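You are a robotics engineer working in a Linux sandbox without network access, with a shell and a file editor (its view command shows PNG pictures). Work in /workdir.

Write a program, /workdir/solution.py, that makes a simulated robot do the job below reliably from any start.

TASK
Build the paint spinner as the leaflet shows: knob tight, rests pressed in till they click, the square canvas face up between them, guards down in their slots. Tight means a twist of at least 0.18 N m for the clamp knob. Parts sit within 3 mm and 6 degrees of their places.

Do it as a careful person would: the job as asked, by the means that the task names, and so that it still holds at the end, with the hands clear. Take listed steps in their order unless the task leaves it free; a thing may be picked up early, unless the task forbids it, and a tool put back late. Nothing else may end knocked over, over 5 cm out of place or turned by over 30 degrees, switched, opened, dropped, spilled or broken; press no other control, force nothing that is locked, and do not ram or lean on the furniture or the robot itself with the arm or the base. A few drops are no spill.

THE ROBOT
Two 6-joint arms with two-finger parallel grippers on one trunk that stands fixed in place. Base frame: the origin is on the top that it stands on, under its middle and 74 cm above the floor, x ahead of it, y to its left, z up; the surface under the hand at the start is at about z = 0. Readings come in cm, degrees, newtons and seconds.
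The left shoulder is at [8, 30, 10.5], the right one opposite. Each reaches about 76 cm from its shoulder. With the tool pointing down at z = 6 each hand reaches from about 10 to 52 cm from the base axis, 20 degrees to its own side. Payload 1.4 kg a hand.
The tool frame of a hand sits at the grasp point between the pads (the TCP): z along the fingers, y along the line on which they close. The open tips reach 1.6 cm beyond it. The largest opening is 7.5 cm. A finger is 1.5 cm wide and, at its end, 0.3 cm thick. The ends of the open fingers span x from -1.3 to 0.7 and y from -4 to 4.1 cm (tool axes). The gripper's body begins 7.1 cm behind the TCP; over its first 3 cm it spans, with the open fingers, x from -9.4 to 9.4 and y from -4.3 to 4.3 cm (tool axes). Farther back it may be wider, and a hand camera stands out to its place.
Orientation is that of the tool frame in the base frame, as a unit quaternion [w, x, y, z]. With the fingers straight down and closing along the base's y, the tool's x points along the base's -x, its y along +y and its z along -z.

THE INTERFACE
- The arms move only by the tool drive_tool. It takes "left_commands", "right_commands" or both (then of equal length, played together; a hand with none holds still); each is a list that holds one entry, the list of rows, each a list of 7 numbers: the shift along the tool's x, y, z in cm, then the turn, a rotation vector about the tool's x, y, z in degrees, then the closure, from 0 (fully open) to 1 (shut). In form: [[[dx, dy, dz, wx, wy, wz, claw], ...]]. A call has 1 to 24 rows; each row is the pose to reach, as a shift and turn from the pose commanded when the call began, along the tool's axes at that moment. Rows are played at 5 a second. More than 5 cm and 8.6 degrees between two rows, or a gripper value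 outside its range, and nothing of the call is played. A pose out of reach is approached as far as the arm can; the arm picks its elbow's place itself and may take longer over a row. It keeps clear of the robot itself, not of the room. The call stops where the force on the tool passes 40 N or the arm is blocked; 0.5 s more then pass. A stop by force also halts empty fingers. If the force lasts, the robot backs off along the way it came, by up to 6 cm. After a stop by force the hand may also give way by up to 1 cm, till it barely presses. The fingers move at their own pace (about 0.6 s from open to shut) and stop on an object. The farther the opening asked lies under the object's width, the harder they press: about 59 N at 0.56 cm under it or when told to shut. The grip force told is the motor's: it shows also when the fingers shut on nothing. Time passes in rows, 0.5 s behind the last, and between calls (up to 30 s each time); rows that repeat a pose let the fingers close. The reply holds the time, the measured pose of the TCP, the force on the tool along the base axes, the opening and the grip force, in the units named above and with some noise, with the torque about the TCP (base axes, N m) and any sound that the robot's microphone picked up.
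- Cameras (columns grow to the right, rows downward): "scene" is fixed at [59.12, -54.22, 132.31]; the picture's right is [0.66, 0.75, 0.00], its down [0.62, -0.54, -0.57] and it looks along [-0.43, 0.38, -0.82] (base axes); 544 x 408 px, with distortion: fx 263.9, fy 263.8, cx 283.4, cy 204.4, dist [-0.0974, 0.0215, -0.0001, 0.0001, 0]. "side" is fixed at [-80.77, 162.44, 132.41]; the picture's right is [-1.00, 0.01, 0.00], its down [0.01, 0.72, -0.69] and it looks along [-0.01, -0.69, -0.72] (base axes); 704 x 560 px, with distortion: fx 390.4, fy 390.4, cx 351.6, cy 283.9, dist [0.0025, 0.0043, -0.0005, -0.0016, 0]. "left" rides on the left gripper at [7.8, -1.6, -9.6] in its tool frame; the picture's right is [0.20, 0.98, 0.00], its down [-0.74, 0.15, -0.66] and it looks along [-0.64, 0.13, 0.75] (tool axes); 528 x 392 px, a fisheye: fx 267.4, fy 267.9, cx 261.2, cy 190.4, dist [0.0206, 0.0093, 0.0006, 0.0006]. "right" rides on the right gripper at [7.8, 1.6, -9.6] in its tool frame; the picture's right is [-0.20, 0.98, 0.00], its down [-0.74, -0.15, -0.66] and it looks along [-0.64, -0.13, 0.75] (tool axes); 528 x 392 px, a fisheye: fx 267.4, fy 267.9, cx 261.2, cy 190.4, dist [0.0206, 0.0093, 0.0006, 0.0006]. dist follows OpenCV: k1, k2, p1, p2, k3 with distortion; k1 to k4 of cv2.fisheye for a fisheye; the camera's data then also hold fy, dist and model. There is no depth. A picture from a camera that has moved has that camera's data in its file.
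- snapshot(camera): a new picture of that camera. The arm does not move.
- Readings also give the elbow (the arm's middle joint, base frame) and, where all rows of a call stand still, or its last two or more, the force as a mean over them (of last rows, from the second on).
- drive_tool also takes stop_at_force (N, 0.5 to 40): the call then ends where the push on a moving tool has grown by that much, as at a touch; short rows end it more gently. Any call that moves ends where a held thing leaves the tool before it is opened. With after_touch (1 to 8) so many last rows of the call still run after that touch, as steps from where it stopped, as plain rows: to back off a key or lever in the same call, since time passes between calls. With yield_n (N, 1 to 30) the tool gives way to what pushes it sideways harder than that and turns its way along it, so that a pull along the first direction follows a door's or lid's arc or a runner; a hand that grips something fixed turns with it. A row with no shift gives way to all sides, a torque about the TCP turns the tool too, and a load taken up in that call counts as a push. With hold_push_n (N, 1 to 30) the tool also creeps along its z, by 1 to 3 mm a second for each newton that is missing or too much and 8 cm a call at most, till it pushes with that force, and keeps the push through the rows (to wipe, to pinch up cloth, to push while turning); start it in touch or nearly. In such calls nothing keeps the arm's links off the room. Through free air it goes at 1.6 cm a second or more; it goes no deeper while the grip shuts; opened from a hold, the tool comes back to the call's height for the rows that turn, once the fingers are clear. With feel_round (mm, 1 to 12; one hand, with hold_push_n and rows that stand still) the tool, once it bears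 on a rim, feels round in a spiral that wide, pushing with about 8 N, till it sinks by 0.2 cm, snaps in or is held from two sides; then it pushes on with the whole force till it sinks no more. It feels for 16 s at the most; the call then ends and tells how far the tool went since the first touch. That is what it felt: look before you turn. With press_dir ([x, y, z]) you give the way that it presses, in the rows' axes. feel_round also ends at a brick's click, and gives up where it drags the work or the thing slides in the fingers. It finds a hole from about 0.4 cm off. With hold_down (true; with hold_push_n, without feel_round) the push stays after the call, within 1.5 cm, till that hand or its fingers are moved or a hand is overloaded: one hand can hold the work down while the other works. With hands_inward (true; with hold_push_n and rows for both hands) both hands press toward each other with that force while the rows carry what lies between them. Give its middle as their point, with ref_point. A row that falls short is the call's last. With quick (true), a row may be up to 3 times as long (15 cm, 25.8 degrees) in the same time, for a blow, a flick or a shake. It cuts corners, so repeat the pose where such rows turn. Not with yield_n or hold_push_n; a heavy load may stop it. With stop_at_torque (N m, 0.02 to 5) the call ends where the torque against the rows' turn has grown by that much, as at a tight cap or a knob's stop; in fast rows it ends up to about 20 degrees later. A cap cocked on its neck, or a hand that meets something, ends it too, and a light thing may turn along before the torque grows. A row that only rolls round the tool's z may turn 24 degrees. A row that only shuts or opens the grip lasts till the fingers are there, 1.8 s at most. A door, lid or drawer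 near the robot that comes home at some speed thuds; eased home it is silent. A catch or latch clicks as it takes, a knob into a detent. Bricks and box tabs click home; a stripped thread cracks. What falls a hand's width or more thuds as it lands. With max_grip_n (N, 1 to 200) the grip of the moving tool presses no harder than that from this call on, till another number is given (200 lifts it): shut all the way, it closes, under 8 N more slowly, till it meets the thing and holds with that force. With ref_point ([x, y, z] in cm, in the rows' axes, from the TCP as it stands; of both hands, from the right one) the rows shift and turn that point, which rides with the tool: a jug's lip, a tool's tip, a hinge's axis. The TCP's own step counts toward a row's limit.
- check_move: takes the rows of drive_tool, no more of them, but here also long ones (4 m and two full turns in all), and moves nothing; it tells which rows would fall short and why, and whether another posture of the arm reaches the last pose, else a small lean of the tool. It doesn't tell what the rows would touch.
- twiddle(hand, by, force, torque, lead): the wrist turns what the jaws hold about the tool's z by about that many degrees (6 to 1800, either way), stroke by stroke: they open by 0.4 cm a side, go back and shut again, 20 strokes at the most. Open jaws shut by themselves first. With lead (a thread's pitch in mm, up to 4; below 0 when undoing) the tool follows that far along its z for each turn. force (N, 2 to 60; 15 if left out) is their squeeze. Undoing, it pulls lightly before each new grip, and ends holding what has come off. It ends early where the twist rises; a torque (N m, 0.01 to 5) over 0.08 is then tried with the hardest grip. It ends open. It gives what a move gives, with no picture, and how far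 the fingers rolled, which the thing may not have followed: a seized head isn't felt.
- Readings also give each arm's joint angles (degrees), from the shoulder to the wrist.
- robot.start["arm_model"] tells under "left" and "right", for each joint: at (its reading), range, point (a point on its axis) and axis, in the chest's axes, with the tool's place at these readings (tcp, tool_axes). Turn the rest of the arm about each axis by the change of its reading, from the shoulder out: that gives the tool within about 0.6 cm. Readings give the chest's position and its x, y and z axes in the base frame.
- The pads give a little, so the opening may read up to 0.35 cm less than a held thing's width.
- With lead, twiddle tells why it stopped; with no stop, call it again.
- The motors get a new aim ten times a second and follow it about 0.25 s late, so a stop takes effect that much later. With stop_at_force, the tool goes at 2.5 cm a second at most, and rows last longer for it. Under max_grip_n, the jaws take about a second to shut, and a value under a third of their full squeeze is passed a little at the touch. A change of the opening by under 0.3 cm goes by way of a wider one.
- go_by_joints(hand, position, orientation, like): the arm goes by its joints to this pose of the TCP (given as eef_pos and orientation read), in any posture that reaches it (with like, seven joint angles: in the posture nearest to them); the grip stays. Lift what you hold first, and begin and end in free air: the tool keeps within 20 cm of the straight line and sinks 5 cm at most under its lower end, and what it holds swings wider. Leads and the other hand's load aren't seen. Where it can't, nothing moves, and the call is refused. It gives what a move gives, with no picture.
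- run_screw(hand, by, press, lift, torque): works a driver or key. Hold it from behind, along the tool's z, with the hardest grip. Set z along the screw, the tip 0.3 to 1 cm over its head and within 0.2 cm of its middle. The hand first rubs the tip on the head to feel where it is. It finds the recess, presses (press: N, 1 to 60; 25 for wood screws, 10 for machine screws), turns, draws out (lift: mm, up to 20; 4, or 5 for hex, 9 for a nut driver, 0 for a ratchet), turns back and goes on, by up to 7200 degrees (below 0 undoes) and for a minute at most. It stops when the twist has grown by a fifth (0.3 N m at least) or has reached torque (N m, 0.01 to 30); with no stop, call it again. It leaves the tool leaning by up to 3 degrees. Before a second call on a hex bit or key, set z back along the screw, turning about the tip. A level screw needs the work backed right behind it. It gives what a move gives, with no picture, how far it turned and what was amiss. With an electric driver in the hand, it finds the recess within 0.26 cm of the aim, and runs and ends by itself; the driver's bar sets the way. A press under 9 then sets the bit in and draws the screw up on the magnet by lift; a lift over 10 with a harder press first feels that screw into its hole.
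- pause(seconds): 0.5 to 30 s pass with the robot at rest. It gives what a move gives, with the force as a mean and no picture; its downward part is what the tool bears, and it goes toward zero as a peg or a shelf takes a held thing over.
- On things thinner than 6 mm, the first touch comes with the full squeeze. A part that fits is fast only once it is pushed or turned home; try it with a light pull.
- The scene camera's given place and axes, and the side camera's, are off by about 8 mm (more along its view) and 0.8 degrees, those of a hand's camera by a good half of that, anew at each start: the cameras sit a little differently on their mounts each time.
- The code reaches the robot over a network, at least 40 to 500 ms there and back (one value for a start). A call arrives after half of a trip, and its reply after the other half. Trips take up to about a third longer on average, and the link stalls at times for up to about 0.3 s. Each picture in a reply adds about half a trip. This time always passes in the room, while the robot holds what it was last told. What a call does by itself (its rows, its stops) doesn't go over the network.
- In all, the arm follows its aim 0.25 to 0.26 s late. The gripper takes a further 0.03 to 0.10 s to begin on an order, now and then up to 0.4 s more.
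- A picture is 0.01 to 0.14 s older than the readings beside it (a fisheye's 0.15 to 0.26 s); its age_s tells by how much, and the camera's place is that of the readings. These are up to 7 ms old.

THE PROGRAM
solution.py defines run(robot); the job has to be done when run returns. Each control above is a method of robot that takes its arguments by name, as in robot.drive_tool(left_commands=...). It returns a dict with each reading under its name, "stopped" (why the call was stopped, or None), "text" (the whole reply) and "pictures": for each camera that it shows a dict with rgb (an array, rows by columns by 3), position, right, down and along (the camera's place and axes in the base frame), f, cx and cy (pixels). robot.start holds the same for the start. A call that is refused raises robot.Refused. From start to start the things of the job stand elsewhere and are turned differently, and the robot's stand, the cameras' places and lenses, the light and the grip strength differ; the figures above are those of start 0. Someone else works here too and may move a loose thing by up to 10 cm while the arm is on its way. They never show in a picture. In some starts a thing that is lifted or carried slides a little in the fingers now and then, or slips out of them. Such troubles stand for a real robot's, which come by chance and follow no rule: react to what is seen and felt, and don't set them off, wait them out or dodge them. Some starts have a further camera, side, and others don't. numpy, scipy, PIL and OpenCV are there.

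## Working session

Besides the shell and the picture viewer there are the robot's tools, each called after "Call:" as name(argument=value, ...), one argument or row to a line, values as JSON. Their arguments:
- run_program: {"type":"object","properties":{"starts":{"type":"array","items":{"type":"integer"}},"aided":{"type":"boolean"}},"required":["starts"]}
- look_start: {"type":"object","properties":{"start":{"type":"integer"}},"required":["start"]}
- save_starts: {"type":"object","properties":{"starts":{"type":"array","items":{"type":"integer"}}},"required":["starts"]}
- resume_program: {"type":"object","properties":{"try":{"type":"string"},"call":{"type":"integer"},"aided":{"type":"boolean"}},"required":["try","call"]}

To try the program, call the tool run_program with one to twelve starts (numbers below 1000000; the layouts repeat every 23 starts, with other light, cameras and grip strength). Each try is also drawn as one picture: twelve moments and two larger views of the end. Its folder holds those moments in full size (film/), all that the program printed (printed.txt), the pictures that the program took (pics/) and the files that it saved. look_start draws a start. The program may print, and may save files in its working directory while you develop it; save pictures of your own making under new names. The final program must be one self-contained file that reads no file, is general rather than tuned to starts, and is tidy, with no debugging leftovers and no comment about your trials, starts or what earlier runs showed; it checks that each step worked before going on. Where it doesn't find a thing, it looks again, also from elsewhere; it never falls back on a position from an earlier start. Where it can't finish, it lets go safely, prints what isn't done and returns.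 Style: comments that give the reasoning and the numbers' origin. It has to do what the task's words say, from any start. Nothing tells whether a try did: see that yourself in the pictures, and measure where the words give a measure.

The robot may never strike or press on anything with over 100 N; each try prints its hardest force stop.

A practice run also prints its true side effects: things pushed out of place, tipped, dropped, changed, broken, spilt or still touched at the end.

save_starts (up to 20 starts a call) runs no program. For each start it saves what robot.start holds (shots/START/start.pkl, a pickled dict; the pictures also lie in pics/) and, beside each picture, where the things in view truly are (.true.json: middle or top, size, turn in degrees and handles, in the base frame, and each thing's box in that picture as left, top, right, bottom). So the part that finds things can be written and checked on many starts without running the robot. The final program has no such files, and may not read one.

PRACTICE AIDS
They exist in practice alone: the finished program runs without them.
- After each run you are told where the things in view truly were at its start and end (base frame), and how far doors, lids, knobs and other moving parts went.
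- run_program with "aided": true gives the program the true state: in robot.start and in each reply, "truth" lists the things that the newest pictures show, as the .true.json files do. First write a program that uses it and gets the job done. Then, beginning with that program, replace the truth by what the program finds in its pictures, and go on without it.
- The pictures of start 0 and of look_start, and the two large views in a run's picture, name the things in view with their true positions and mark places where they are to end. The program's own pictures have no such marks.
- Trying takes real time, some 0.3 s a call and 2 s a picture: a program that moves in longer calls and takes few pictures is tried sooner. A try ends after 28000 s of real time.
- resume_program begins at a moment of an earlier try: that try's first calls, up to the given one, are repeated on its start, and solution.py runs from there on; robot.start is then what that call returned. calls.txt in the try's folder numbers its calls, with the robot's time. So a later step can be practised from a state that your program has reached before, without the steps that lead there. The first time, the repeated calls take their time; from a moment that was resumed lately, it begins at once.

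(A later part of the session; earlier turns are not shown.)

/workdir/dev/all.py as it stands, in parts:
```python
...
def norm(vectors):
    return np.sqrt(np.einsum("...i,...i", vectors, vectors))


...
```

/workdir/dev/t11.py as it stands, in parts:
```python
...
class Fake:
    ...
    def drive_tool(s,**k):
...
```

```bash
cd /workdir && cat runs/026_start95/printed.txt; tail -5 runs/026_start95/calls.txt | cut -c1-600; ls runs/026_start95; sed -n 1,466p dev/src/60_hands.py
```

```text
[ 0.72 -0.54] (7.5, 0, -86.0) [ 0. -6.  8.] 16.8  False [': [-0.11, -0.3, -0.02]']
451 1034.7 s drive_tool
452 1036.3 s drive_tool
453 1038.2 s drive_tool
454 1040.2 s drive_tool
455 1057.0 s drive_tool
calls.txt
film
film.png
printed.txt
solution.py

# ---------------------------------------------------------------- handling

# The last 2.8 cm of a finger's gripping face, as points (x, z) of the tool frame.
PAD = grid(np.arange(-3, 0.56, 0.05), np.arange(-1.2, 1.61, 0.05))
PAD = PAD[PAD[:, 0] > -0.72 - 0.89 * (1.4 - PAD[:, 1]).clip(0)]
# How far the fingers reach down a part's sides: to 1.5 mm and more above its underside.
BITE = {BEARING: 0.66, SPACER: 1.1, HUB: 1.9, BLACK_ARM: 0.95, ORANGE_ARM: 0.95, KNOB: 1.4, REST: 1.25, GUARD: 2.6}
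# From how far the hand comes in, and goes out, along its fingers.
APPROACH = {CANVAS: 4.6, GUARD: 4.0}
# The height of the point that meets the pin or the hole first.
MOUTH = {ORANGE_ARM: 0.6, REST: -0.9}


def symmetries(kind):
    return turn(2, np.arange(0, 360, 15 if kind.is_round else 360 / kind.turns))


def side_grasps(kind, leans=range(-84, 91, 6)):
    """Tool poses that grip a part across its y axis, and what speaks against each. The tool may
    lean about that axis, since the wrist's stop rules out an upright tool far from the shoulder."""
    options = []
    # An arm is held beside its notch, where the other arm is to lie, best with the notch in view.
    places = {0: 0} if kind.is_round else {3: 0, 4.5: 0.4, 6.2: 1, 7.5: 2, -3.4: 1.5, -5.5: 2, -7.4: 3}
    if kind is GUARD:
        places = {x: (x / 7) ** 2 for x in np.arange(-9.6, 9.7, 1.6)}
    for lean in leans:
        tool = hand_down(0, lean)
        pad = PAD @ tool[:3, [0, 2]].T
        low = pad[:, 2].min()
        offset = [-pad[pad[:, 2] < low + BITE[kind], 0].mean(), 0, kind.size[2] - BITE[kind] - low]
        if kind.is_round and not -36 <= lean <= 48:
            offset = kind.middle - place(tool, [-0.15, 0, 1.6 - 0.22 * kind.size[0]])
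        options += [(shift([x, 0, 0]) @ shift(offset) @ tool, cost + ((lean - 6) / (45 if kind is GUARD else 22)) ** 2)
                    for x, cost in places.items()]
    tools, costs = map(np.array, zip(*options))
    return kind.size[1], tools, tools, tools, costs


def face_grasps(kind):
    """A disc that stands on its rim may also be gripped by its two faces."""
    around, side = grid(range(0, 360, 15), [-90, 90]).T
    tools = shift(kind.middle) @ turn(2, around) @ turn(0, side) @ shift([0.15, 0, -1.1])
    return kind.size[2], tools, tools, tools, np.zeros(len(tools))


def all_grasps(thing, by_faces):
    """The width gripped, the tool's poses before the grip, in it and after it, and the costs."""
    if thing.kind is CANVAS:
        return canvas_grasps()
    if by_faces:
        return face_grasps(thing.kind)
    return side_grasps(thing.kind, range(-180, 180, 10)) if tilt(thing.pose) > 60 else side_grasps(thing.kind)


def canvas_grasps():
    """The canvas is wider than the hand opens, so it is gripped by its thickness, beside the middle
    of an edge, where a rest will be. Near the bench the hand has to dip; the canvas then tips by as
    much when the fingers shut. Where it has to dip over the rests too, the far edge is set down first."""
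    options = []
    for side, (along, slant), roll, dip, last_dip in itertools.product(
            (-1, 1), [(4, -15), (4, 0), (4.2, 15), (4.6, 30), (5.1, 45)], (-90, 90), range(4, 25, 4), (0, 2.5, 5, 8)):
        at = upright([-5.1, side * along, 0.9], -side * slant)
        taking, holding, leaving = (at @ hand_down(0, 90 - d) @ turn(2, roll) @ shift([0.6, 0, -0.3]) for d in (dip, 0, last_dip))
        rests = place(leaving @ inverse(holding) @ symmetries(CANVAS), [6.35, 0, 0])
        options.append((taking, holding, shift(-rests[:, 2].min() * UP) @ leaving, (dip / 12) ** 2 + (last_dip / 4) ** 2))
    return CANVAS.size[2], *map(np.array, zip(*options))


class Seat:
    """Where a part may end: `places` in the frame of the bench under its `carrier` (a built-in thing, or else
    the base), what speaks against each, and the `depth` that it slides down from where it first meets it."""

    def __init__(self, bench, carrier, places, depth, costs=0.0, is_final=True):
        self.bench, self.carrier, self.places, self.depth = bench, carrier, places.reshape(-1, 4, 4), depth
        self.costs, self.is_final = np.zeros(len(self.places)) + costs, is_final

    @property
    def frame(self):
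        return flattened(self.carrier.pose) if self.carrier else self.bench.base


class Hold:
    """How a part is to be taken and where to, and then how it sits in the hand. `taking`, `holding` and
    `leaving` are the tool's poses relative to the part before the grip, in it and after it."""

    def __init__(self, arm, thing, source, grasp, opening, way_out, seat, spot, cost):
        self.arm, self.thing, self.kind, self.source = arm, thing, thing.kind, source
        self.width, self.taking, self.holding, self.leaving = grasp
        self.opening, self.way_out, self.seat, self.spot, self.cost = opening, way_out, seat, spot, cost
        self.in_tool = inverse(self.holding)
        self.in_camera = inverse(arm.mount()) @ self.in_tool
        self.mouth, self.misses = MOUTH.get(self.kind, 0) * UP, -1

    @property
    def pose(self):
        return self.arm.tool() @ self.in_tool

    @property
    def solid(self):
        return Solid(self.pose @ shift(self.kind.middle), self.kind.size / 2 + 0.1)

    @property
    def goal(self):
        """The part's pose when the fingers are to open."""
        return self.seat.frame @ self.spot @ self.leaving @ inverse(self.holding)

    @property
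    def height(self):
        return place(self.pose, self.mouth)[2] - place(self.goal, self.mouth)[2]

    def tool_at(self, height):
        return shift(height * UP) @ self.goal @ inverse(self.in_tool)


class Hands(Bench):
    """Takes parts up, carries them and brings them over their places."""

    def strain(self, arm, tools, opening, ignore=()):
        """What speaks against each series of tool poses: joints near their stops, things near the
        hand. At a series' first pose the fingertips may just touch the ground."""
        q = arm.joints_for(tools)
        # A straight arm has no reach to spare for corrections, so the elbow's stop is taken to be at 25 degrees.
        room = np.minimum(room_in_joints(q), np.nan_to_num(q[..., 2] - 25)).min(-1)
        costs, good = np.full(room.shape, np.inf), np.flatnonzero(room > 2)
        for first in range(0, len(good), 200):
            some = good[first:first + 200]
            gaps = arm.clearance(q.reshape(room.size, -1, 6)[some], opening, NO_LOAD, ["clutter", *ignore],
                                 None if arm.other.is_busy else arm.other.parked)
            at_first, later = gaps[:, 0], gaps[:, 1:].min(1)
            costs.flat[some] = np.where(np.minimum(at_first + 0.15, later) > 0.05,
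                                        3 * ramp(later, 0.7, 0) ** 2 + 4 * ramp(at_first, 0.05, -0.1), np.inf)
        return costs + 2 * ramp(room, 9, 2) ** 2 + (np.nan_to_num(q[..., 0, 4:] / [80, 200]) ** 2).sum(-1)

    def gap_at(self, points, thing, *ignore):
        """How far points are from all but one thing."""
        return np.min([solid.distance(points) for name, solid in self.solids.items()
                       if not name.startswith((thing.name, "clutter", *ignore))], 0)

    def way_out(self, thing):
        """The shift that frees a part: straight up, or aslant from under an overhang."""
        if thing.kind is GUARD:
            return (POST_TOP if thing.is_built_in else 5) * UP
        balls, lift = thing.kind.balls(), 3.0
        ways = np.array([UP] + [hand_down(0, 180 - slant, yaw)[:3, 2] for slant, yaw in grid([30, 55], range(0, 360, 30))])
        points = place(thing.pose, balls[:, :3]) + ways[:, None, None] * lift * np.array([0.55, 0.8, 1])[:, None, None]
        gaps = (self.gap_at(points, thing, "stand") - balls[:, 3]).min((1, 2))
        return lift * ways[0 if gaps[0] > 0.35 else gaps.argmax()]

    def plan_hold(self, thing, seat, arms=None, by_faces=False):
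        """The best way to take a thing so that the same hand can lower it into its seat, or None."""
        kind, best, back = thing.kind, None, shift(-APPROACH.get(thing.kind, 3.0) / 2 * UP)
        width, taking, holding, leaving, costs = all_grasps(thing, by_faces)
        sources, way_out = thing.pose @ symmetries(kind), self.way_out(thing)
        if kind.reversible and tilt(thing.pose) > 60:
            sources = np.vstack([sources, kind.turned_over(sources)])
        for arm in arms or (self.right, self.left):
            at = seat.frame @ seat.places[:, None] @ leaving
            series = [at, shift(0.6 * UP) @ at, at @ back @ back, shift((seat.depth + 2.5) * UP) @ at]
            placing = self.strain(arm, np.stack(series, 2), width + 1, [thing.name]) + seat.costs[:, None]
            # The right hand does the work where it can, so that the left one is free to watch.
            later = placing.min(0) + (costs if seat.is_final else 0.15 * costs.clip(max=12)) + (arm is self.left and kind is not GUARD)
            usable = np.flatnonzero(later < min(later.min() + 9, best.cost if best else np.inf))
            for spare, cost in ((2.2, 0), (1.1, 0.6), (0.6, 2)) if len(usable) else ():
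                if best and best.cost < later.min() + cost:
                    break
                at = sources[:, None] @ taking[usable]
                series = [at, shift(0.6 * UP * (kind is not CANVAS)) @ at, at @ back, at @ back @ back]
                total = self.strain(arm, np.stack(series, 2), width + spare) + later[usable] + cost
                for tool in thing.bad_grasps:
                    total += 5 * ramp(norm((at - tool)[..., :3, :3]).max(-1), 0.7, 0.2)
                top, eyes = place(thing.pose, 2 * kind.middle), (at @ arm.mount())[..., :3, 3]
                total += 2 * np.any([solid.hides(top, eyes) for solid in self.screens(thing.name)], 0)
                good = np.isfinite(total)
                # A finger's side may brush a neighbour, but its tip must not come down on one.
                tips = place(at[good], grid([-0.7, 0.55], np.array([-1, 1]) * (width + spare + 0.7) / 2, [1.5]))
                total[good] += 12 * ramp(self.gap_at(tips + 0.6 * UP, thing).min(-1), 0.65, 0.1) ** 2
                lifted = shift(np.outer([0, 0.2, 0.6, 1], way_out)) @ at[good][:, None]
                total[good] += 0.5 * self.strain(arm, lifted, width - 0.3, [thing.name])
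                i, j = np.unravel_index(total.argmin(), total.shape)
                if total[i, j] < (best.cost if best else np.inf):
                    k = usable[j]
                    best = Hold(arm, thing, sources[i], (width, taking[k], holding[k], leaving[k]), width + spare, way_out,
                                seat, seat.places[placing[:, k].argmin()], total[i, j])
        return best

    def sight_loose(self, hold, reach):
        """Where the part lies as this hand's camera sees it, which cancels the errors of the hand's pose.
        One that something hides is taken to lie where it was last seen."""
        kind, view, screens = close_up(hold.kind), hold.arm.look(), self.screens(hold.thing.name)
        traced = trace(kind, hold.source, view, 1, screens)
        if traced is None or traced[-1] < 0.25 * kind.is_round:
            return
        slant = 0.02 if tilt(hold.source) < 5 else 2
        spread = [0.5, 0.5, 0.15 if slant < 1 else 0.5, slant + (kind is GUARD_FACE), slant, 0.01 if kind.is_round else 3]
        starts = np.vstack([around(hold.source, reach)] + [along(hold.source, 0.6)] * (kind is GUARD_FACE))
        pose, score = best_of(kind, starts, [view], spread, screens, 0.62 if kind is GUARD_FACE else 0.8)
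        # One picture tells little of the distance, so the part is slid along the line of sight to its known height.
        sight = place(pose, kind.middle) - view.eye
        if slant > 1:
            pose = shift(sight * (place(hold.source, kind.middle) - view.eye - sight)[2] / sight[2]) @ pose
        note('sight', kind.name, score, pose[:3, 3] - hold.source[:3, 3])
        if score < (0.36 if kind is HUB_BODY else 0.28):
            raise Lost(f"the {kind.name} is no longer where it was")
        hold.source = pose

    def reach_for(self, hold):
        """Brings the fingers round a part, steering by the hand's own camera."""
        arm, kind = hold.arm, hold.kind
        tool = hold.source @ hold.taking
        arm.travel(arm.joints_for(tool @ shift(-APPROACH.get(kind, 3.0) * UP)), hold.opening, 3, [arm.joints_for(tool)])
        arm.accept_position()
        self.sight_loose(hold, 0.5)
        for _ in range(3):
            tool = hold.source @ hold.taking
            if arm.straight(tool, 0.7, 3, stop_at_force=22):
                raise Trouble(f"the fingers meet something beside the {kind.name}")
            arm.settle(tool, UP, 0.1, 2)
            self.sight_loose(hold, 0.25)
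            miss = place(inverse(hold.source) @ arm.tool(), UP) - place(hold.taking, UP)
            if norm(miss * [0.4 if kind is GUARD else 1, 1, 1]) < 0.25:
                break

    def drag(self, hold):
        """Presses the shut fingertips on a part and draws it along; their pads hold better than the ground does."""
        arm = hold.arm
        for way in (0 * UP, hold.way_out):
            arm.straight(shift(way) @ arm.tool(arm.aim), 0.4, 2, hold_push_n=4, press_dir=arm.down)
            note('drag', sense(arm), arm.tool()[:3, 3], [t['centre'] for t in REC.last_truth if t['name'] == TN[hold.kind.name]])
        arm.forget_command()
        self.put(hold.thing, shift(hold.way_out) @ hold.source)
        arm.retreat(0, 3)

    def take(self, hold):
        arm, kind = hold.arm, hold.kind
        found = inverse(hold.source) @ arm.tool()
        if kind is CANVAS:
            arm.straight(shift(-8 * hold.taking[2, 2] * UP) @ arm.tool(arm.aim), 0.4, 2, 0, max_grip_n=10)
        if abs(arm.grip(0, 50) - hold.width + 0.1) > 0.4:
            raise Lost(f"the fingers shut to {arm.width} cm on the {kind.name}")
        # The pads centre the part and square it between them; along them it stays as it was found.
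        off = untwist(inverse(hold.taking) @ found) * [1, 0, 1, 0, 1, 0]
        hold.in_tool = inverse(hold.holding @ twist(off))
        hold.in_camera = inverse(arm.mount()) @ hold.in_tool
        note('gripped', arm.width, off)
        self.put(hold.thing, None)
        hold.thing.is_built_in = False
        balls = kind.balls()
        arm.load = np.c_[place(hold.in_tool, balls[:, :3]), balls[:, 3]]
        arm.straight(shift(hold.way_out) @ arm.tool(arm.aim), 0.8, 1)
        self.check_grip(hold)

    @staticmethod
    def check_grip(hold):
        if abs(hold.arm.width - hold.width + 0.1) > min(0.4, hold.width / 2):
            raise Lost(f"the {hold.kind.name} has slipped from the fingers")

    def look_at_base(self, arm, screens=()):
        """A picture from this hand and one from the other."""
        return [self.anchored(each.look(), screens) for each in (arm, arm.other)]

    def anchored(self, view, screens=()):
        """Sets a picture's camera pose right by the marks on the tray or, where they are hidden, by the posts."""
        sighting = sight_base(view, self.base)
        if not sighting:
            guess = guess_base(view)
            sighting = guess is not None and sight_base(view, flattened(guess), (1, 0.5), 7)
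        if sighting:
            seen, doubt, is_firm = view.pose @ sighting.seen, 0.04, sighting.marks >= 7
        else:
            screens = [*screens, *self.screens(("post", "rim")), view.arm.other]
            shown = (trace(POSTS, self.base, view, 1, screens) or [0])[-1]
            seen, score = best_of(POSTS, around(self.base, 0.8), [view], [0.25, 0.25, 0.15, 0.2, 0.2, 0.4], screens,
                                  0.55 if shown > 0.3 else -1)
            doubt, is_firm = 0.08, shown > 0.4 and score > 0.6
            note('anchor posts', view.arm.hand, shown, score)
            if shown < 0.08 or score < 0.5:
                view.doubt = 0.22
                return view
        off = place(seen, MARK_POINTS) - place(self.base, MARK_POINTS)
        note('anchor', view.arm.hand, sighting.marks if sighting else 0, off.mean(0))
        if norm(off[:, :2]).max() > 0.9 and is_firm:
            self.move_base(seen)
        view.pose, view.doubt = self.base @ inverse(seen) @ view.pose, doubt
        return view

    def post_watcher(self, hold, anew=False):
        """Puts the free hand where its camera sees the held part past the other hand, and from another side
        than that does or, `anew`, than it did itself. It should see the tray's marks or the posts as well."""
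        arm, is_guard = hold.arm.other, hold.kind is GUARD
        points = place(shift(-UP) @ hold.pose, grid([-10.8, 10.8], [0], [-1, 1, 4, 8, 12]) if is_guard
                       else self.rng.permutation(hold.kind.balls())[:16, :3])
        middle, screens = points.mean(0), self.screens() + [hold.arm]
        q, cameras = self.camera_postures(arm, middle, 24, 50, width=1.1 if is_guard else 0.45)
        q, cameras = np.vstack([arm.q, q]), np.vstack([[arm.tool() @ arm.mount()], cameras])
        sights = cameras[:, :3, 3] - middle
        merit = (2 * self.would_show(arm, cameras, points, screens).mean(1) - norm(sights) / 40
                 - np.abs(q - arm.q).max(1) / 600 - 2 * ramp(hold.arm.gap_to(*arm.balls(q)), 8, 3))
        sights = unit(sights)
        if is_guard:
            posts = place(hold.goal, grid([-13, -9.9, 9.9, 13], [-1.8, 1.8], [3, 6.4]))
            merit += (1.5 * ramp(np.abs(sights @ hold.goal[:3, 1]), 0.1, 0.45)
                      + 2 * self.would_show(arm, cameras, posts, screens).mean(1))
        else:
            marks = place(self.base, MARK_POINTS)
            sharp = ramp(self.sharpness(self.narrow_view[arm], cameras, marks), 2.5, 5)
            merit += (norm(np.cross(sights, unit((hold.arm.tool() @ hold.arm.mount())[:3, 3] - middle))) - 0.7 * sights[:, 2] ** 2
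                      + 1.2 * (sharp * self.would_show(arm, cameras, marks, screens)).mean(1))
        merit[0] += 0.35
        merit -= anew * ramp(sights @ sights[0], 0.8, 1)
        if merit.argmax():
            arm.travel(q[merit.argmax()], 0.5, 3)

    def fit_built(self, thing, pose, views, screens, reach=0.45):
        """Fits a built-in part that may have shifted or turned a little from `pose`."""
        kind = close_up(thing.kind)
        screens = [*screens, *self.screens(kind.name), *(self.solids[other.name] for other in self.built(KNOB, REST)
                                                         if other is not thing)]
        spread = [0.25, 0.25, *([0.04, 0.3, 0.3] if " arm" in kind.name else [0.2, 1, 1]), 0.01 if kind.is_round else 5]
        return best_of(kind, around(pose, reach), views, spread, screens, 0.55 if reach else -1)

    def sight_held(self, hold, views):
        """Measures how the part sits in the hand; views[0] is that hand's own."""
        kind, start = close_up(hold.kind), views[0].pose @ hold.in_camera
        screens = self.screens() + [hold.arm]
        if kind is GUARD_FACE:
            # A guard may have slid, or swung about the pads.
            pads = shift(place(inverse(hold.in_tool), 0 * UP))
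            starts = along(start, 1.2)[:, None] @ pads @ turn(1, [0, -7, 7]) @ inverse(pads)
            pose, score = best_of(kind, starts.reshape(-1, 4, 4), views, [0.7, 0.25, 0.4, 0.7, 4, 0.7], screens, 0.62)
        else:
            across = np.abs(hold.in_tool[1, :3])
            spread = np.r_[0.25 - 0.12 * across, 1 + 3 * across] * [1, 1, 1, 1, 1, 0.01 if kind.is_round else 1]
            pose, score = fit_part(kind, start, views, spread, (8, 5, 3, 2, 1.5), screens)
        note('held', kind.name, score, untwist(inverse(start) @ pose), rel(self, pose), tell(hold.kind))
        hold.in_camera, hold.in_tool = inverse(views[0].pose) @ pose, inverse(hold.arm.tool()) @ pose
        return score

    def bring(self, hold, height):
        """Moves the held part through free air till its mouth is exactly over its place."""
        hold.arm.straight(hold.tool_at(height), 0.7, 3)
        hold.arm.settle(hold.tool_at(height), place(hold.in_tool, hold.mouth), 0.05)

    def slide(self, hold, height, step=0.4, **options):
        """Takes the held part straight down or up."""
        arm = hold.arm
        tool = arm.tool(arm.aim)
        way = place(hold.goal, hold.mouth) + height * UP - place(tool @ hold.in_tool, hold.mouth)
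        stopped = arm.straight(shift(way) @ tool, step, 2, **options)
        note('slide', height, rel(self, hold.pose), sense(arm), tell(hold.kind))
        return stopped

    def move_cross(self, move):
        """Notes that the cross has moved, with all that is on it."""
        for thing in self.built(BLACK_ARM, ORANGE_ARM, KNOB, REST, CANVAS):
            self.put(thing, move @ thing.pose)

    def spin(self, angle):
        axis = shift(self.built(ORANGE_ARM)[0].pose[:3, 3])
        self.move_cross(axis @ turn(2, angle) @ inverse(axis))

    def sight_cross(self, views, screens=()):
        """Follows the cross, which spins at a touch. The arm laid last shows best. The one under it
        lies square to it but for 2 degrees of play."""
        arms = self.built(ORANGE_ARM, BLACK_ARM) * (not self.built(CANVAS))
        for upper in arms[:1]:
            best, best_score = upper.pose, 0.3
            for angle in sorted(range(-88, 89, 8), key=abs):
                pose, score = self.fit_built(upper, upper.pose @ turn(2, angle), views, screens, 0 if angle else 0.45)
                if score - abs(angle) / 600 > best_score and norm((pose - self.base)[:2, 3]) < 0.9:
                    best, best_score = pose, score
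                if best_score > 0.7 or self.left.is_busy or self.right.is_busy:
                    break
            note('cross', best_score, rel(self, best), tell(upper.kind))
            self.move_cross(flattened(best) @ inverse(flattened(upper.pose)))
        for lower in arms[1:]:
            square = min(arms[0].pose @ turn(2, [90, 270]), key=lambda pose: np.abs(pose - lower.pose).sum())
            pose, score = self.fit_built(lower, square, views, screens, 0)
            off = untwist(inverse(square) @ pose)
            note('lower', score, rel(self, pose), tell(lower.kind))
            is_likely = score > 0.3 and norm(off[:2]) < 0.4 and abs(off[5]) < 3.5
            self.put(lower, shift(ARM_Z * UP) @ flattened(pose if is_likely else square))
        for rest in self.built(REST):
            self.put(rest, min(self.holes(), key=lambda hole: norm(hole[2][:3, 3] - rest.middle))[2])

    def holes(self):
        """The four places for rests: the arm, the turn to its end, and the pose there with x pointing outward."""
        return [(thing, end, flattened(thing.pose) @ turn(2, end) @ shift([HOLE_AT, 0, KNOB_Z]))
                for thing in self.built(ORANGE_ARM, BLACK_ARM) for end in (0, 180)]

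    def carry(self, hold):
        """Carries the part over its place and posts the other hand to watch."""
        arm = hold.arm
        arm.travel(arm.joints_for(hold.tool_at(hold.seat.depth + 2.5)), None, 2, [arm.joints_for(hold.tool_at(0))])
        self.check_grip(hold)
        arm.accept_position()
        if hold.seat.is_final and not arm.other.is_busy:
            self.post_watcher(hold)

    def aim(self, hold):
        """Measures where the held part is, and the cross if it goes there. A hand that holds the cross
        sees little, so the other then goes by its own picture alone, which shows both."""
        is_alone = hold.arm.other.is_busy
        views = [hold.arm.look()] if is_alone else self.look_at_base(hold.arm, [hold.solid])
        self.sight_held(hold, views)
        if hold.seat.carrier and (is_alone or hold.height > hold.seat.depth + 1.3):
            self.sight_cross(views, [hold.arm, hold.solid])

    def hover(self, hold, gap=0.3):
        """Brings the part to `gap` over where it first meets its seat, measuring twice on the way. After
        two misses the measure is likely to be off again, so the part is aimed 2.5 mm to one side after another."""
        hold.misses += 1
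        for height in (1.8 * gap, gap):
            self.aim(hold)
            hold.in_tool = hold.in_tool @ shift(place(turn(2, 120 * hold.misses), [0.25 * (hold.misses > 1), 0, 0]))
            self.bring(hold, hold.seat.depth + height)

    @staticmethod
    def feel(hold):
        """Has a part that bears on a rim feel round for its way in. Returns whether it sank."""
        arm, before = hold.arm, hold.height
        arm.send(np.array([arm.command] * 2), hold_push_n=7, feel_round=4, press_dir=arm.down)
        arm.forget_command()
        note('felt', hold.height - before, sense(arm), tell(hold.kind))
        return hold.height < before - 0.3

    def insert(self, hold):
        """Lowers the part into its seat. It first goes 5.5 mm in, which makes about 8 N if it bears on the rim
        instead. Arm and fingers give by more than their readings tell, so cameras and force judge which it is."""
        depth = hold.seat.depth
        for _ in range(5):
            self.hover(hold)
            self.slide(hold, depth - 0.55)
            self.aim(hold)
            is_free = hold.height < depth - 0.3 and hold.arm.force[2] < 4.5
            for _ in range(3):
                if not (is_free or self.feel(hold) or hold.height < 0.25):
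                    break
                self.slide(hold, -0.35, stop_at_force=12)
                if hold.height < 0.25:
                    return hold.arm.ease()
                is_free = False
            self.slide(hold, depth + 2, 0.7)
            hold.arm.accept_position()
        raise Trouble(f"the {hold.kind.name} does not go into its place")

    def set_down(self, hold):
        self.slide(hold, -0.25, 0.6, stop_at_force=10)
        hold.arm.ease()

    def let_go(self, hold):
        arm, kind = hold.arm, hold.kind
        arm.grip(hold.width + 1.2)
        arm.load = NO_LOAD
        self.put(hold.thing, hold.seat.frame @ hold.spot)
        arm.retreat(APPROACH.get(kind, 3.0))

    def put_back(self, hold):
        """Returns a part that is in the hand to where it was taken from."""
        hold.seat = Seat(self, None, inverse(self.base) @ hold.source, hold.way_out[2] - 2.5, is_final=False)
        hold.spot, hold.leaving = hold.seat.places[0], hold.taking
        hold.arm.travel(hold.arm.joints_for(hold.tool_at(hold.way_out[2])), None, 2)
        self.bring(hold, hold.way_out[2] - 1)
        self.set_down(hold)
        self.let_go(hold)
```

```bash
cd /workdir && cat dev/src/70_build.py | head -c 29000
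```

```text
# ---------------------------------------------------------------- building

class Builder(Hands):
    """The leaflet's steps."""

    def steps(self):
        bearing, spacer = BEARING.size[2], SPACER.size[2]
        on_pin = [("lower bearing", BEARING, SEAT_Z), ("spacer", SPACER, SEAT_Z + bearing),
                  ("upper bearing", BEARING, SEAT_Z + bearing + spacer), ("hub", HUB, HUB_Z)]
        return ([(name, functools.partial(self.plan_round, kind, z, PIN_TOP), self.insert) for name, kind, z in on_pin]
                + [("black arm", self.plan_black_arm, self.insert), ("orange arm", self.plan_orange_arm, self.insert),
                   # The knob slips 6 mm over the stud before its thread takes.
                   ("knob", functools.partial(self.plan_round, KNOB, STUD_TOP - 0.6, STUD_TOP), self.screw_on)]
                + [(f"rest {n}", self.plan_rest, self.press_in) for n in (1, 2, 3, 4)]
                + [("canvas", self.plan_canvas, self.lay_canvas)]
                + [(f"guard {n}", self.plan_guard, self.slot_in) for n in (1, 2, 3, 4)])

    def install(self, plan, finish):
        """One step: takes a part, puts it in and looks whether it sits right. After a mishap it begins anew."""
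        troubles, before = ["it does not stay in its place"], len(self.built(*KINDS))
        for _ in range(10):
            hold = None
            try:
                hold = plan()
                note('==', hold.thing.name, hold.arm.hand, hold.cost, hold.taking[:3, 2], hold.taking[:3, 3], hold.opening, hold.seat and rel(self, hold.goal))
                self.reach_for(hold)
                if not hold.seat:
                    self.drag(hold)
                    continue
                self.take(hold)
                self.carry(hold)
                (finish if hold.seat.is_final else self.set_down)(hold)
                self.let_go(hold)
                self.free_helper()
                if hold.seat.is_final:
                    self.confirm(hold)
            except Trouble as trouble:
                note('TROUBLE', repr(trouble))
                self.recover(hold, trouble)
                troubles.append(str(trouble))
                if not hold and troubles.count(str(trouble)) > 2:
                    break
            if len(self.built(*KINDS)) > before:
                return
        raise Trouble(troubles[-1])

    def recover(self, hold, trouble):
        """Empties the hands, draws them back, and looks at what has become of the part."""
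        self.free_helper()
        if not hold:
            return
        arm, is_lost = hold.arm, isinstance(trouble, Lost)
        if len(arm.load) and not is_lost:
            try:
                self.put_back(hold)
            except Trouble:
                is_lost = True
                with contextlib.suppress(Trouble):
                    self.check_grip(hold)
                    arm.straight(shift(-hold.pose[2, 3] * UP) @ arm.tool(arm.aim), 0.5, 1, stop_at_force=8)
        arm.load, last_held = NO_LOAD, arm.tool()[:3, 3]
        with contextlib.suppress(Trouble):
            arm.grip(min(hold.opening, arm.width + 1))
            arm.retreat(3.5)
            arm.retreat(0, 5)
        hold.thing.is_sure &= isinstance(trouble, OutOfReach)
        if is_lost:
            self.put(hold.thing, None)
            self.look_again(np.array([hold.source[:3, 3], last_held]))
        for thing in self.things:
            if thing.kind is hold.kind and norm(thing.pose[:3, 3] - hold.source[:3, 3]) < 1:
                thing.bad_grasps = hold.thing.bad_grasps + [hold.source @ hold.taking]

    def confirm(self, hold):
        """A part counts as built in when the cameras find it in its place. If they don't at once, they look
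        from elsewhere, and at last all round."""
        thing = hold.thing
        thing.is_built_in = True
        views = self.look_at_base(hold.arm)
        for _ in range(3):
            self.sight_cross(views, self.arms)
            home = thing.pose
            pose, score = self.fit_built(thing, home, views, self.arms)
            note('confirm', thing.name, score, rel(self, pose), tell(thing.kind))
            # The smaller a part, the less its outline tells of its tilt.
            if score > 0.25 and norm((pose - home)[:3, 3]) < 0.7 and tilt(pose) < 3 + 25 / thing.kind.size.max():
                return
            views = [self.anchored(view) for view in self.look_closely(thing, 2)]
        self.put(thing, None)
        self.look_again(np.array([thing.middle, hold.source[:3, 3]]))
        for found in self.loose(thing.kind):
            found.is_built_in = norm(found.middle - thing.middle) < 0.6

    def plan_way(self, thing, seat):
        """A hold that brings a thing into its seat or, where there is none, one that makes way for that."""
        direct, drag = functools.partial(self.plan_hold, thing, seat), functools.partial(self.plan_drag, thing)
        move = functools.partial(self.plan_move, thing, seat.frame @ seat.places[seat.costs.argmin()])
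        fair = (6 if thing.kind.is_round else 12) + 3 * thing.times_moved
        # How near to itself the robot goes is known to half a cm. Asking for too much only makes it stop short.
        for caution, plan, bearable in ((0.3, direct, fair), (-0.1, direct, fair), (0.3, move, fair + tilt(thing.pose) / 10),
                                        (0.3, drag, 9), (-0.2, drag, 12), (-0.5, direct, 99), (-0.5, move, 99), (-0.5, drag, 99)):
            self.left.caution = self.right.caution = caution
            hold = plan()
            if hold and hold.cost < bearable:
                thing.is_sure = plan is direct
                thing.times_moved += plan is not direct
                return hold
        raise Trouble(f"no hand can take the {thing.kind.name}")

    def room_for(self, thing, poses):
        """How far a thing would be from all others at each of these poses."""
        balls = thing.kind.balls()
        return (self.gap_at(place(poses, balls[:, :3]), thing, "bench", "tray") - balls[:, 3]).min(-1)

    def plan_move(self, thing, like):
        """A hold that lays a thing on a free spot where it can be taken anew: an arm before the robot and turned
        `like` a given pose, a round part in the tray. The bench stops the hand from turning a part that lies on its
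        side by more than 70 degrees, but let go at a slant of up to 30 it rights itself. Or else it is left lying,
        with its top toward the robot."""
        if thing.kind.is_round:
            slants = [slant for slant in (-110, -90, -30, -20, 0, 20, 30, 90, 110) if abs(slant) < tilt(thing.pose) + 12]
            spots = np.vstack([place(self.base, grid([-5, 5], [-5, 5], [TRAY_Z])), grid([22], [-12, -4, 4, 12], [0])])
            spot, yaw, slant = grid(range(len(spots)), range(0, 360, 30), slants).astype(int).T
            places = thing.kind.resting(spots[spot], yaw, slant)
            costs = np.abs(slant) / 18 + 1.5 * places[:, 0, 2] * (np.abs(slant) > 45) + (spot > 3)
        else:
            x, y, yaw = grid([17, 21, 25], range(-24, 13, 6), range(0, 360, 30)).T
            places = upright(np.c_[x, y, 0 * x], yaw)
            costs = np.abs(wrap(yaw - heading(like[:3, 0]), 180)) / 20
        gaps = self.room_for(thing, places)
        seat = Seat(self, None, inverse(self.base) @ places[gaps > 1.4], 1, (costs + 3 * ramp(gaps, 4, 1.4))[gaps > 1.4], False)
        if len(seat.places):
            return self.plan_hold(thing, seat) or not thing.kind.pins and self.plan_hold(thing, seat, by_faces=True)

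    def plan_drag(self, thing):
        """A hold without a seat, for a part that the fingers cannot get round: it is to be drawn 6 cm away from its
        neighbours and the robot's feet. One that lies on its side would roll, unless that is along its axis."""
        ways, draw = place(turn(2, np.arange(0, 360, 15)), [6, 0, 0]), self.rng.uniform
        gaps = self.room_for(thing, shift(ways * np.linspace(0.2, 1, 5)[:, None, None]) @ thing.pose)
        feet = cdist(thing.middle + ways, [arm.foot for arm in self.arms]).min(1)
        way = ways[(gaps.clip(max=2.5).mean(0) + 2 * gaps.min(0).clip(max=0.5) + feet.clip(max=14)
                    + 0.4 * np.abs(ways @ thing.pose[:3, 2])).argmax()]
        above = thing.middle + np.outer(np.arange(0, 5, 0.05), UP)
        tip = above[self.solids[thing.name].distance(above) < 0.5][-1]
        tools = shift(tip) @ hand_down(draw(-180, 180, 3000), draw(0, 55, 3000), draw(-180, 180, 3000)) @ shift(-1.5 * UP)
        series = np.stack([tools, tools @ shift(-3 * UP), *(shift(step) @ tools for step in (0 * UP, way / 2, way, way + 3 * UP))], 1)
        costs = np.array([self.strain(arm, series, 0.1, [thing.name]) + 8 * (1 + tools[:, 2, 2]) for arm in self.arms])
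        i, j = np.unravel_index(costs.argmin(), costs.shape)
        return Hold(self.arms[i], thing, thing.pose, [0] + [inverse(thing.pose) @ tools[j]] * 3, 0.1, way, None, None, costs[i, j])

    # Bearings, spacer, hub and arms

    def plan_round(self, kind, z, top):
        return self.plan_way(self.find(kind), Seat(self, None, shift(z * UP) @ symmetries(kind), top - z))

    def plan_black_arm(self):
        """It may lie at any turn, so one is chosen at which the orange arm is easy to lay across it."""
        black, orange = self.find(BLACK_ARM), self.find(ORANGE_ARM)
        places = upright(ARM_Z * UP, np.arange(0, 360, 15))
        holds = [self.plan_hold(orange, Seat(self, None, spot @ turn(2, [90, 270]), 2)) for spot in places[:12]]
        costs = [hold.cost if hold else 8 for hold in holds]
        return self.plan_way(black, Seat(self, None, places, STUD_TOP - ARM_Z, costs * 2))

    def plan_orange_arm(self):
        seat = Seat(self, self.built(BLACK_ARM)[0], upright(ARM_Z * UP, [90, 270]), STUD_TOP - ARM_Z - MOUTH[ORANGE_ARM])
        return self.plan_way(self.find(ORANGE_ARM), seat)

    # The knob

    @staticmethod
    def can_turn_knob(arm, q):
        is_free = room_in_joints(q) > 3
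        if is_free.any():
            is_free[is_free] = arm.clearance(q[is_free], 4.4, NO_LOAD, ("hub", "black", "orange", "knob", "other arm")) > 0.7
        return is_free

    def knob_stroke(self, arm, knob, holdings):
        """The longest clockwise turn of the knob that the arm can make with any of these grips, as tool poses."""
        tools = knob @ turn(2, np.arange(355, -180, -5))[None] @ holdings[:, None]
        q = arm.joints_for(tools)
        is_free = self.can_turn_knob(arm, q)
        strokes = [(i, first, min(first + 34, run.stop)) for i, row in enumerate(is_free)
                   for (run,) in ndimage.find_objects(ndimage.label(row)[0]) for first in range(run.start, run.stop)]
        i, first, last = max(strokes, key=lambda s: s[2] - s[1] - np.ptp(q[s[0], s[1]:s[2], :5], axis=0).sum() / 40
                             - np.abs(q[s[0], s[1]:s[2], 5]).max() / 40)
        return tools[i, first:last]

    def block_cross(self, arm, sweep):
        """The hub spins freely, so the free hand's shut fingers go down between two arms of the cross.
        It leans far out, to stay clear of the other arm in all the postures of `sweep`."""
        draw, count = self.rng.uniform, 4000
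        around = draw(-180, 180, count)
        tips = place(self.base @ turn(2, around), [7, 0, ARM_Z - 0.1])
        inward = heading(self.base[:3, 3] - tips)
        tools = shift(tips) @ hand_down(draw(-180, 180, count), draw(30, 75, count), inward + draw(-50, 50, count)) @ shift(-1.5 * UP)
        series = np.stack([tools, tools @ shift(-2 * UP), tools @ shift(-5 * UP)], 1)
        q = arm.joints_for(series)
        good = np.flatnonzero(room_in_joints(q).min(1) > 3)[:400]
        gaps = arm.clearance(q[good], 0.1, ignore=["other arm"]).min(1)
        good, gaps = good[gaps > 0.6], gaps[gaps > 0.6]
        if not len(good):
            raise Trouble("the free hand cannot reach the cross")
        own, own_radii = arm.balls(q[good][:, ::2], 0.1)
        apart = np.min([arm.other.gap_to(own, own_radii, posture) for posture in sweep], (0, 2))
        best = (np.minimum(gaps, 1.5) + np.minimum(apart, 3) - np.abs(q[good, 0] - arm.q).max(1) / 300).argmax()
        note('block', len(good), gaps[best], apart[best], q[good[best], 0])
        arm.travel(q[good[best], 2], 0.1)
        arm.is_busy = True
        arm.straight(tools[good[best]], 1.2, 2)

    def free_helper(self):
        """The hand that has kept the cross still lets go of it."""
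        for arm in self.arms:
            if arm.is_busy:
                arm.is_busy = False
                if arm.width > 1:
                    arm.ease()
                    arm.grip(4.2)
                arm.retreat(4.5)

    def screw_on(self, hold):
        """Runs the knob down its 6.4 turns, stroke by stroke, and then twists it tight. Until it clamps the arms,
        only the friction of a 12 N push (8 mm too deep) keeps the hub from turning along."""
        self.insert(hold)
        arm, knob = hold.arm, upright(hold.pose[:3, 3])
        first = knob @ turn(2, -np.arange(0, 170, 5)) @ inverse(knob) @ arm.tool(arm.aim)
        first = first[:max(2, np.minimum.accumulate(self.can_turn_knob(arm, arm.joints_for(first))).sum())]
        stroke = self.knob_stroke(arm, knob, side_grasps(KNOB, range(-12, 37, 6))[1])
        note('stroke', len(first), len(stroke), stroke[0][:3, 2], arm.joints_for(stroke[[0, -1]]))
        self.block_cross(arm.other, arm.joints_for(np.vstack([first[::3], stroke[::3], stroke[-1:]])))
        arm.load, turned, is_down = NO_LOAD, 0, False
        while turned < 4500:
            tools = shift(-min(PITCH * turned / 360, 0.8) * UP) @ (stroke if turned else first)
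            if turned:
                self.regrip_knob(arm, tools)
            rows = arm.joints_for(shift(-0.8 * UP) @ tools)
            turned += 5 * (len(tools) - 1)
            if is_down:
                # Friction puts the torque reading out by 0.1 N m, and part of the twist is lost under
                # the knob, so it is taken to 0.4 N m for the 0.18 that are asked.
                for row in rows[1:]:
                    arm.follow([row], 1, 0)
                    note(' twist', sense(arm), tell(KNOB, BLACK_ARM, HUB))
                    if abs(arm.torque[2]) > 0.4:
                        return arm.ease()
            else:
                # Near the end the strokes are slower, so that the stop does not come too late.
                stride = 3 if turned < 1900 else 2
                is_down = arm.follow(np.vstack([rows[1::stride], rows[-1]]), 0, 0, stop_at_torque=0.15, quick=True)
            note(' turned', turned, arm.tool()[2, 3], sense(arm), tell(KNOB, BLACK_ARM, HUB))
        raise Trouble("the knob does not come tight")

    def regrip_knob(self, arm, tools):
        """Takes the push off, opens, rolls back along a stroke and shuts again."""
        if arm.is_adrift:
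            arm.ease()
            arm.grip(4.4)
            arm.retreat(2.5)
        else:
            arm.follow([arm.joints_for(shift(0.8 * UP) @ arm.tool(arm.aim))] * 3, 0, [0, 0, 4.4])
        back = arm.joints_for(tools[::-1])
        back = back[np.abs(back[:, 5] - arm.aim[5]).argmin():]
        rows = np.vstack([back[1::3], back[-1], back[-1], back[-1]])
        arm.follow(rows, 0, np.r_[np.full(len(rows) - 1, 4.4), 0], quick=True, max_grip_n=30)

    def turn_cross(self, angle):
        """Turns the finished cross by its knob."""
        if not angle:
            return
        holdings = (symmetries(KNOB)[:, None] @ side_grasps(KNOB, range(-12, 37, 6))[1]).reshape(-1, 1, 4, 4)
        arc = turn(2, np.linspace(0, angle, int(abs(angle) / 7) + 3))
        back = shift(-3 * UP)

        def knob():
            return upright([*self.built(ORANGE_ARM)[0].pose[:2, 3], KNOB_Z])

        costs = []
        for arm in self.arms:
            start, end = knob() @ holdings, knob() @ arc[-1] @ holdings
            costs.append(self.strain(arm, np.hstack([start, start @ back]), 4.8)
                         + self.strain(arm, np.hstack([knob() @ arc[::4] @ holdings, end, end @ back]), 4.8,
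                                       ("black", "orange", "rest")))
        i, j = np.unravel_index(np.argmin(costs), np.shape(costs))
        if np.isinf(costs[i][j]):
            if abs(angle) < 30:
                raise Trouble("no hand can turn the cross")
            return self.turn_cross(angle / 2) or self.turn_cross(angle / 2)
        arm = self.arms[i]
        self.grip_cross(arm, lambda: knob() @ holdings[j, 0], 15)
        arm.follow(arm.paced(arm.joints_for(knob() @ arc @ holdings[j, 0]), 2), 1)
        self.spin(angle)
        self.free_helper()

    def grip_cross(self, arm, tool, force):
        """Grips the cross at the pose that the function `tool` gives, after a last look at how it stands."""
        arm.travel(arm.joints_for(tool() @ shift(-3 * UP)), 4.8, 3, [arm.joints_for(tool())])
        arm.accept_position()
        planned = tool()
        self.sight_cross(self.look_at_base(arm), self.arms)
        if norm((tool() - planned)[:3, 3]) > 1.5:
            raise Trouble("the cross does not stand as it did")
        arm.is_busy = True
        arm.straight(tool(), 0.7, 2)
        arm.settle(tool(), UP, 0.12, 2)
        if not 2.2 < arm.grip(0, force) < 3.4:
            raise Trouble(f"the fingers shut to {arm.width} cm on the cross")
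        note('cross gripped', arm.hand, sense(arm), tell(ORANGE_ARM))

    # The rests

    def has_rest(self, pose):
        return any(norm(rest.pose[:3, 3] - pose[:3, 3]) < 2 for rest in self.built(REST))

    def steadying(self, number):
        """Tool poses that grip the cross at its hole of this number: by the rest there, or by the arm's end."""
        hole = self.holes()[number][2]
        sides = upright((0.1 if self.has_rest(hole) else -1.4) * UP, [[0], [180]])
        return (hole @ sides @ side_grasps(REST, range(-36, 49, 6))[1]).reshape(-1, 4, 4)

    def plan_rest(self):
        """The cross spins at a touch, and the hub tips by 15 degrees on its bearings if one end is pushed down.
        So the cross is turned till one hand can hold the end opposite a free hole for the other."""
        rest, options, tried = self.find(REST), [], []
        for angle in range(-180, 180, 15):
            self.spin(angle)
            for helper, (number, (_, _, hole)) in itertools.product(self.arms, enumerate(self.holes())):
                away = hole[:3, 0] @ unit(hole[:3, 3] - helper.foot)
                if away > 0.2 and not self.has_rest(hole):
                    tools = self.steadying(number ^ 1)[:, None]
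                    costs = self.strain(helper, tools @ shift(np.outer([0, -1.5, -3], UP)), 4.8) + 3 * tools[:, 0, 2, 2]
                    cost = costs.min() - 2 * away + bool(angle) + abs(angle) / 200 + norm(rest.middle - helper.other.foot) / 8
                    options.append((cost, angle, number, costs.argmin(), helper))
            self.spin(-angle)
        for cost, angle, number, grasp, helper in sorted(options, key=lambda option: option[0]):
            if cost + 0.5 >= min([np.inf] + [option[0] for option in tried]):
                break
            self.spin(angle)
            present, helper.q, helper.is_busy = helper.q, helper.joints_for(self.steadying(number ^ 1)[grasp]), True
            hold = self.plan_hold(rest, self.rest_seat(number), [helper.other])
            helper.q, helper.is_busy = present, False
            self.spin(-angle)
            if hold:
                tried.append((cost + hold.cost, angle, number, grasp, hold))
        if not tried:
            raise Trouble("no hand can bring a rest to the cross")
        cost, angle, number, grasp, hold = min(tried, key=lambda option: option[0])
        note('steady', len(tried), cost, angle, number, grasp)
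        self.turn_cross(angle)
        self.grip_cross(hold.arm.other, lambda: self.steadying(number ^ 1)[grasp], 50)
        return self.plan_hold(rest, hold.seat, [hold.arm]) or hold

    def rest_seat(self, number):
        carrier, end, _ = self.holes()[number]
        return Seat(self, carrier, turn(2, end) @ shift([HOLE_AT, 0, KNOB_Z]) @ symmetries(REST), -MOUTH[REST])

    def bear_down(self, force):
        """Both hands push straight down with this force, at the same time."""
        rows = {}
        for arm in self.arms:
            goal = arm.aim + arm.droop + arm.pushing(-force * UP)
            rows.update(arm.rows(np.linspace(arm.command, goal, 5)[[1, 2, 3, 4, 4, 4]], [0] * 6))
        reply = self.robot.drive_tool(**rows)
        for arm in self.arms:
            arm.take_readings(reply)
            if reply["stopped"]:
                arm.forget_command()
        note('bear', force, *[(sense(arm), (arm.tool() - arm.tool(arm.aim))[:3, 3]) for arm in self.arms], tell(ORANGE_ARM, REST))

    def press_in(self, hold):
        """Feels the peg into its hole and presses till it clicks, while the other hand balances the cross."""
        arm = hold.arm
        arm.heard_click = False
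        for _ in range(5):
            self.hover(hold)
            self.slide(hold, hold.seat.depth - 0.1)
            self.bear_down(7)
            is_in = arm.heard_click or self.feel(hold) or hold.height < 0.5
            for force in (13, 19, 25) if is_in else ():
                self.bear_down(force)
                if arm.heard_click:
                    break
            self.bear_down(0)
            if arm.heard_click:
                return arm.ease()
            self.slide(hold, hold.seat.depth + 2.5, 0.7)
            arm.accept_position()
        raise Trouble("the rest does not click")

    # Canvas and guards

    def plan_canvas(self):
        """The canvas is held by an edge with a nearly level hand, so the cross is turned to suit that hand."""
        canvas, options = self.find(CANVAS), []
        seat = Seat(self, self.built(ORANGE_ARM)[0], shift(CANVAS_Z * UP) @ symmetries(CANVAS), 1.2)
        for angle in range(-40, 50, 10):
            self.spin(angle)
            hold = self.plan_hold(canvas, seat)
            options.append((hold.cost + 0.3 * bool(angle) if hold else np.inf, angle))
            self.spin(-angle)
        note('canvas', options)
        self.turn_cross(min(options)[1])
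        hold = self.plan_hold(canvas, seat)
        if not hold:
            raise Trouble("no hand can take the canvas")
        return hold

    def lay_canvas(self, hold):
        """The far edge goes down between the pins first. Then the hand sinks as it opens, and the canvas lies flat."""
        arm = hold.arm
        self.hover(hold)
        self.slide(hold, -0.15)
        raised = place(hold.pose, hold.holding[:3, 3])[2] - hold.holding[2, 3] - CANVAS_Z
        arm.grip(hold.width + 0.5)
        arm.straight(shift(-max(raised, 0.05) * UP) @ arm.tool(arm.aim), 0.25, 1)

    def plan_guard(self):
        """The wrists' stops leave few ways into the far slots, and guards in the stand or in other slots bar some.
        So the whole series of moves is searched, best first. A guard may go on from one slot to another,
        by another grip or the other hand."""
        self.find(GUARD)
        guards = [thing for thing in self.things if thing.kind is GUARD]
        slots = turn(2, [0, 90, 180, 270]) @ upright([SLOT_AT, 0, TRAY_Z], 90)
        places = np.array([*self.base @ slots, *(guard.pose for guard in guards)])
        start = tuple(int(np.argmax(norm((places - guard.pose)[:, :3, 3]) < 1.5)) for guard in guards)

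        def arrange(state):
            for guard, number in zip(guards, state):
                guard.is_built_in = number < 4
                self.put(guard, places[number])

        queue, seen, first = [(0, start, None)], set(), None
        while queue:
            cost, state, first = heapq.heappop(queue)
            if max(state) < 4:
                break
            if frozenset(state) not in seen:
                seen.add(frozenset(state))
                arrange(state)
                for i, slot in itertools.product(range(len(guards)), set(range(4)) - set(state)):
                    then = state[:i] + (slot,) + state[i + 1:]
                    seat = Seat(self, None, slots[slot] @ symmetries(GUARD), POST_TOP - TRAY_Z)
                    hold = frozenset(then) not in seen and self.plan_hold(guards[i], seat)
                    if hold:
                        heapq.heappush(queue, (cost + hold.cost + (3 if state[i] < 4 else -5), then, first or hold))
        arrange(start)
        note('guards', start, state, len(seen))
        if not first:
            raise Trouble("no hand can bring a guard to a free slot")
        return first

    @staticmethod
    def has_followed(hold, slack):
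        """Whether both lower corners of a guard have gone down with the command. If one has not, the guard
        is circled on it. The wrist takes up half of those 9 mm, at under 3 N, which leaves the base standing."""
        arm, corners = hold.arm, place(hold.in_tool, grid([-10.8, 10.8], [0], [0]))
        tool, radii = arm.tool(arm.aim), np.r_[np.linspace(0.3, 0.9, 17), 0.4, 0]

        def lag():
            note(' lag', place(arm.tool() - tool, corners)[:, 2], sense(arm), tell(GUARD))
            return place(arm.tool() - tool, corners)[:, 2].max()

        if lag() > slack:
            circles = place(turn(2, 45 * np.arange(len(radii))), [1, 0, 0]) * radii[:, None]
            arm.follow(arm.joints_for(shift(circles) @ tool), 1)
        return lag() < slack

    def slot_in(self, hold):
        """Lowers a guard by stages. If one end bore on its post, a long push would not end by force:
        the wrist would give way and the guard would swing down between the posts."""
        arm, depth = hold.arm, hold.seat.depth
        for attempt in range(6):
            self.hover(hold, 0.55)
            for deep in (0.6, 1.4, 3, depth - 0.2):
                if deep < 2:
                    self.slide(hold, depth - deep)
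                else:
                    self.aim(hold)
                    if tilt(hold.pose) > 3.5:
                        break
                    arm.straight(hold.tool_at(depth - deep), 0.5, 2)
                if not self.has_followed(hold, 0.25 + 0.1 * deep):
                    break
            else:
                return self.set_down(hold)
            arm.straight(shift((deep + 2) * UP) @ arm.tool(arm.aim), 0.7, 2)
            arm.accept_position()
            self.post_watcher(hold, attempt % 2)
        raise Trouble("the guard does not go into its slots")


def run(robot):
    builder = Builder(robot)
    steps = builder.steps()
    try:
        builder.survey()
        while steps:
            builder.install(*steps[0][1:])
            checkpoint('done ' + steps[0][0], builder)
            steps.pop(0)
    except (Trouble, robot.Refused) as trouble:
        print(f"Stopped: {trouble}. Not done: {', '.join(name for name, *_ in steps)}.")
    for arm in sorted(builder.arms, key=lambda arm: -arm.tool()[2, 3]):
        try:
            arm.park()
        except (Trouble, robot.Refused) as trouble:
            print(f"The {arm.hand} arm is not parked: {trouble}.")
```

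```bash
cd /workdir && cat > dev/x/feel.py <<'EOF'
import numpy as np
from scipy.spatial.transform import Rotation
TRIALS=[(12,None),(12,(0,.6)),(12,(-.6,0)),(12,(.5,0)),(12,(0,-.5)),(12,(-.3,.3)),(12,(.4,0)),(12,(0,.3))]
def off(r):
    T=r['truth']; tip=np.array(r['right_eef_pos'])
    R=[t for t in T if t['name']=='canvas rest' and np.linalg.norm(np.array(t['centre'])-tip)<5][0]; A=[t for t in T if 'spinner arm' in t['name']]
    u=lambda a: np.array([np.cos(np.radians(a['yaw'])),np.sin(np.radians(a['yaw']))])
    p,e,a=min([(np.array(a['centre'][:2])+s*6.96*u(a),s*u(a),a) for a in A for s in (1,-1)],key=lambda x:np.linalg.norm(x[0]-R['centre'][:2]))
    return R['centre'][:2]-p,np.array([e,[-e[1],e[0]]]),R['foot_top_z'][0],R['tilt'],a['tilt'],a['yaw']
def run(robot):
    r=robot.start
    def go(d,n=3,show=False,**k):
        nonlocal r
        M=Rotation.from_quat(np.roll(r['right_orientation'],-1)).as_matrix().T; t=r['time']
        if k: k['press_dir']=(M@[0,0,-1]).tolist()
        r=robot.drive_tool(right_commands=[[[*(M@d*min(1,(i+1)/n)).tolist(),0,0,0,1] for i in range(n+1)]],**k); o=off(r)
        if show or k: print((o[1]@o[0]).round(2),o[2:],np.round(r['right_wrist_force']),round(r['time']-t,1),(r['stopped'] or '')[:70],'snap' in r['text'],[l[-22:] for l in r['text'].split('\n') if 'first touch' in l])
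    o=off(r); print((o[1]@o[0]).round(2),o[2:])
    for SIZE,WANT in TRIALS:
        if WANT is not None:
            go([0,0,1.6])
            for _ in range(2): o=off(r); go([*(o[1].T@WANT-o[0])*1.2,0])
            go([0,0,7.55-off(r)[2]-.3],show=True)
        go(np.zeros(3),1,hold_push_n=7,feel_round=SIZE)
        if 'snap' in r['text'] or off(r)[2]<7.2: break
EOF
cp dev/x/feel.py solution.py
```

```text
(no output)
```

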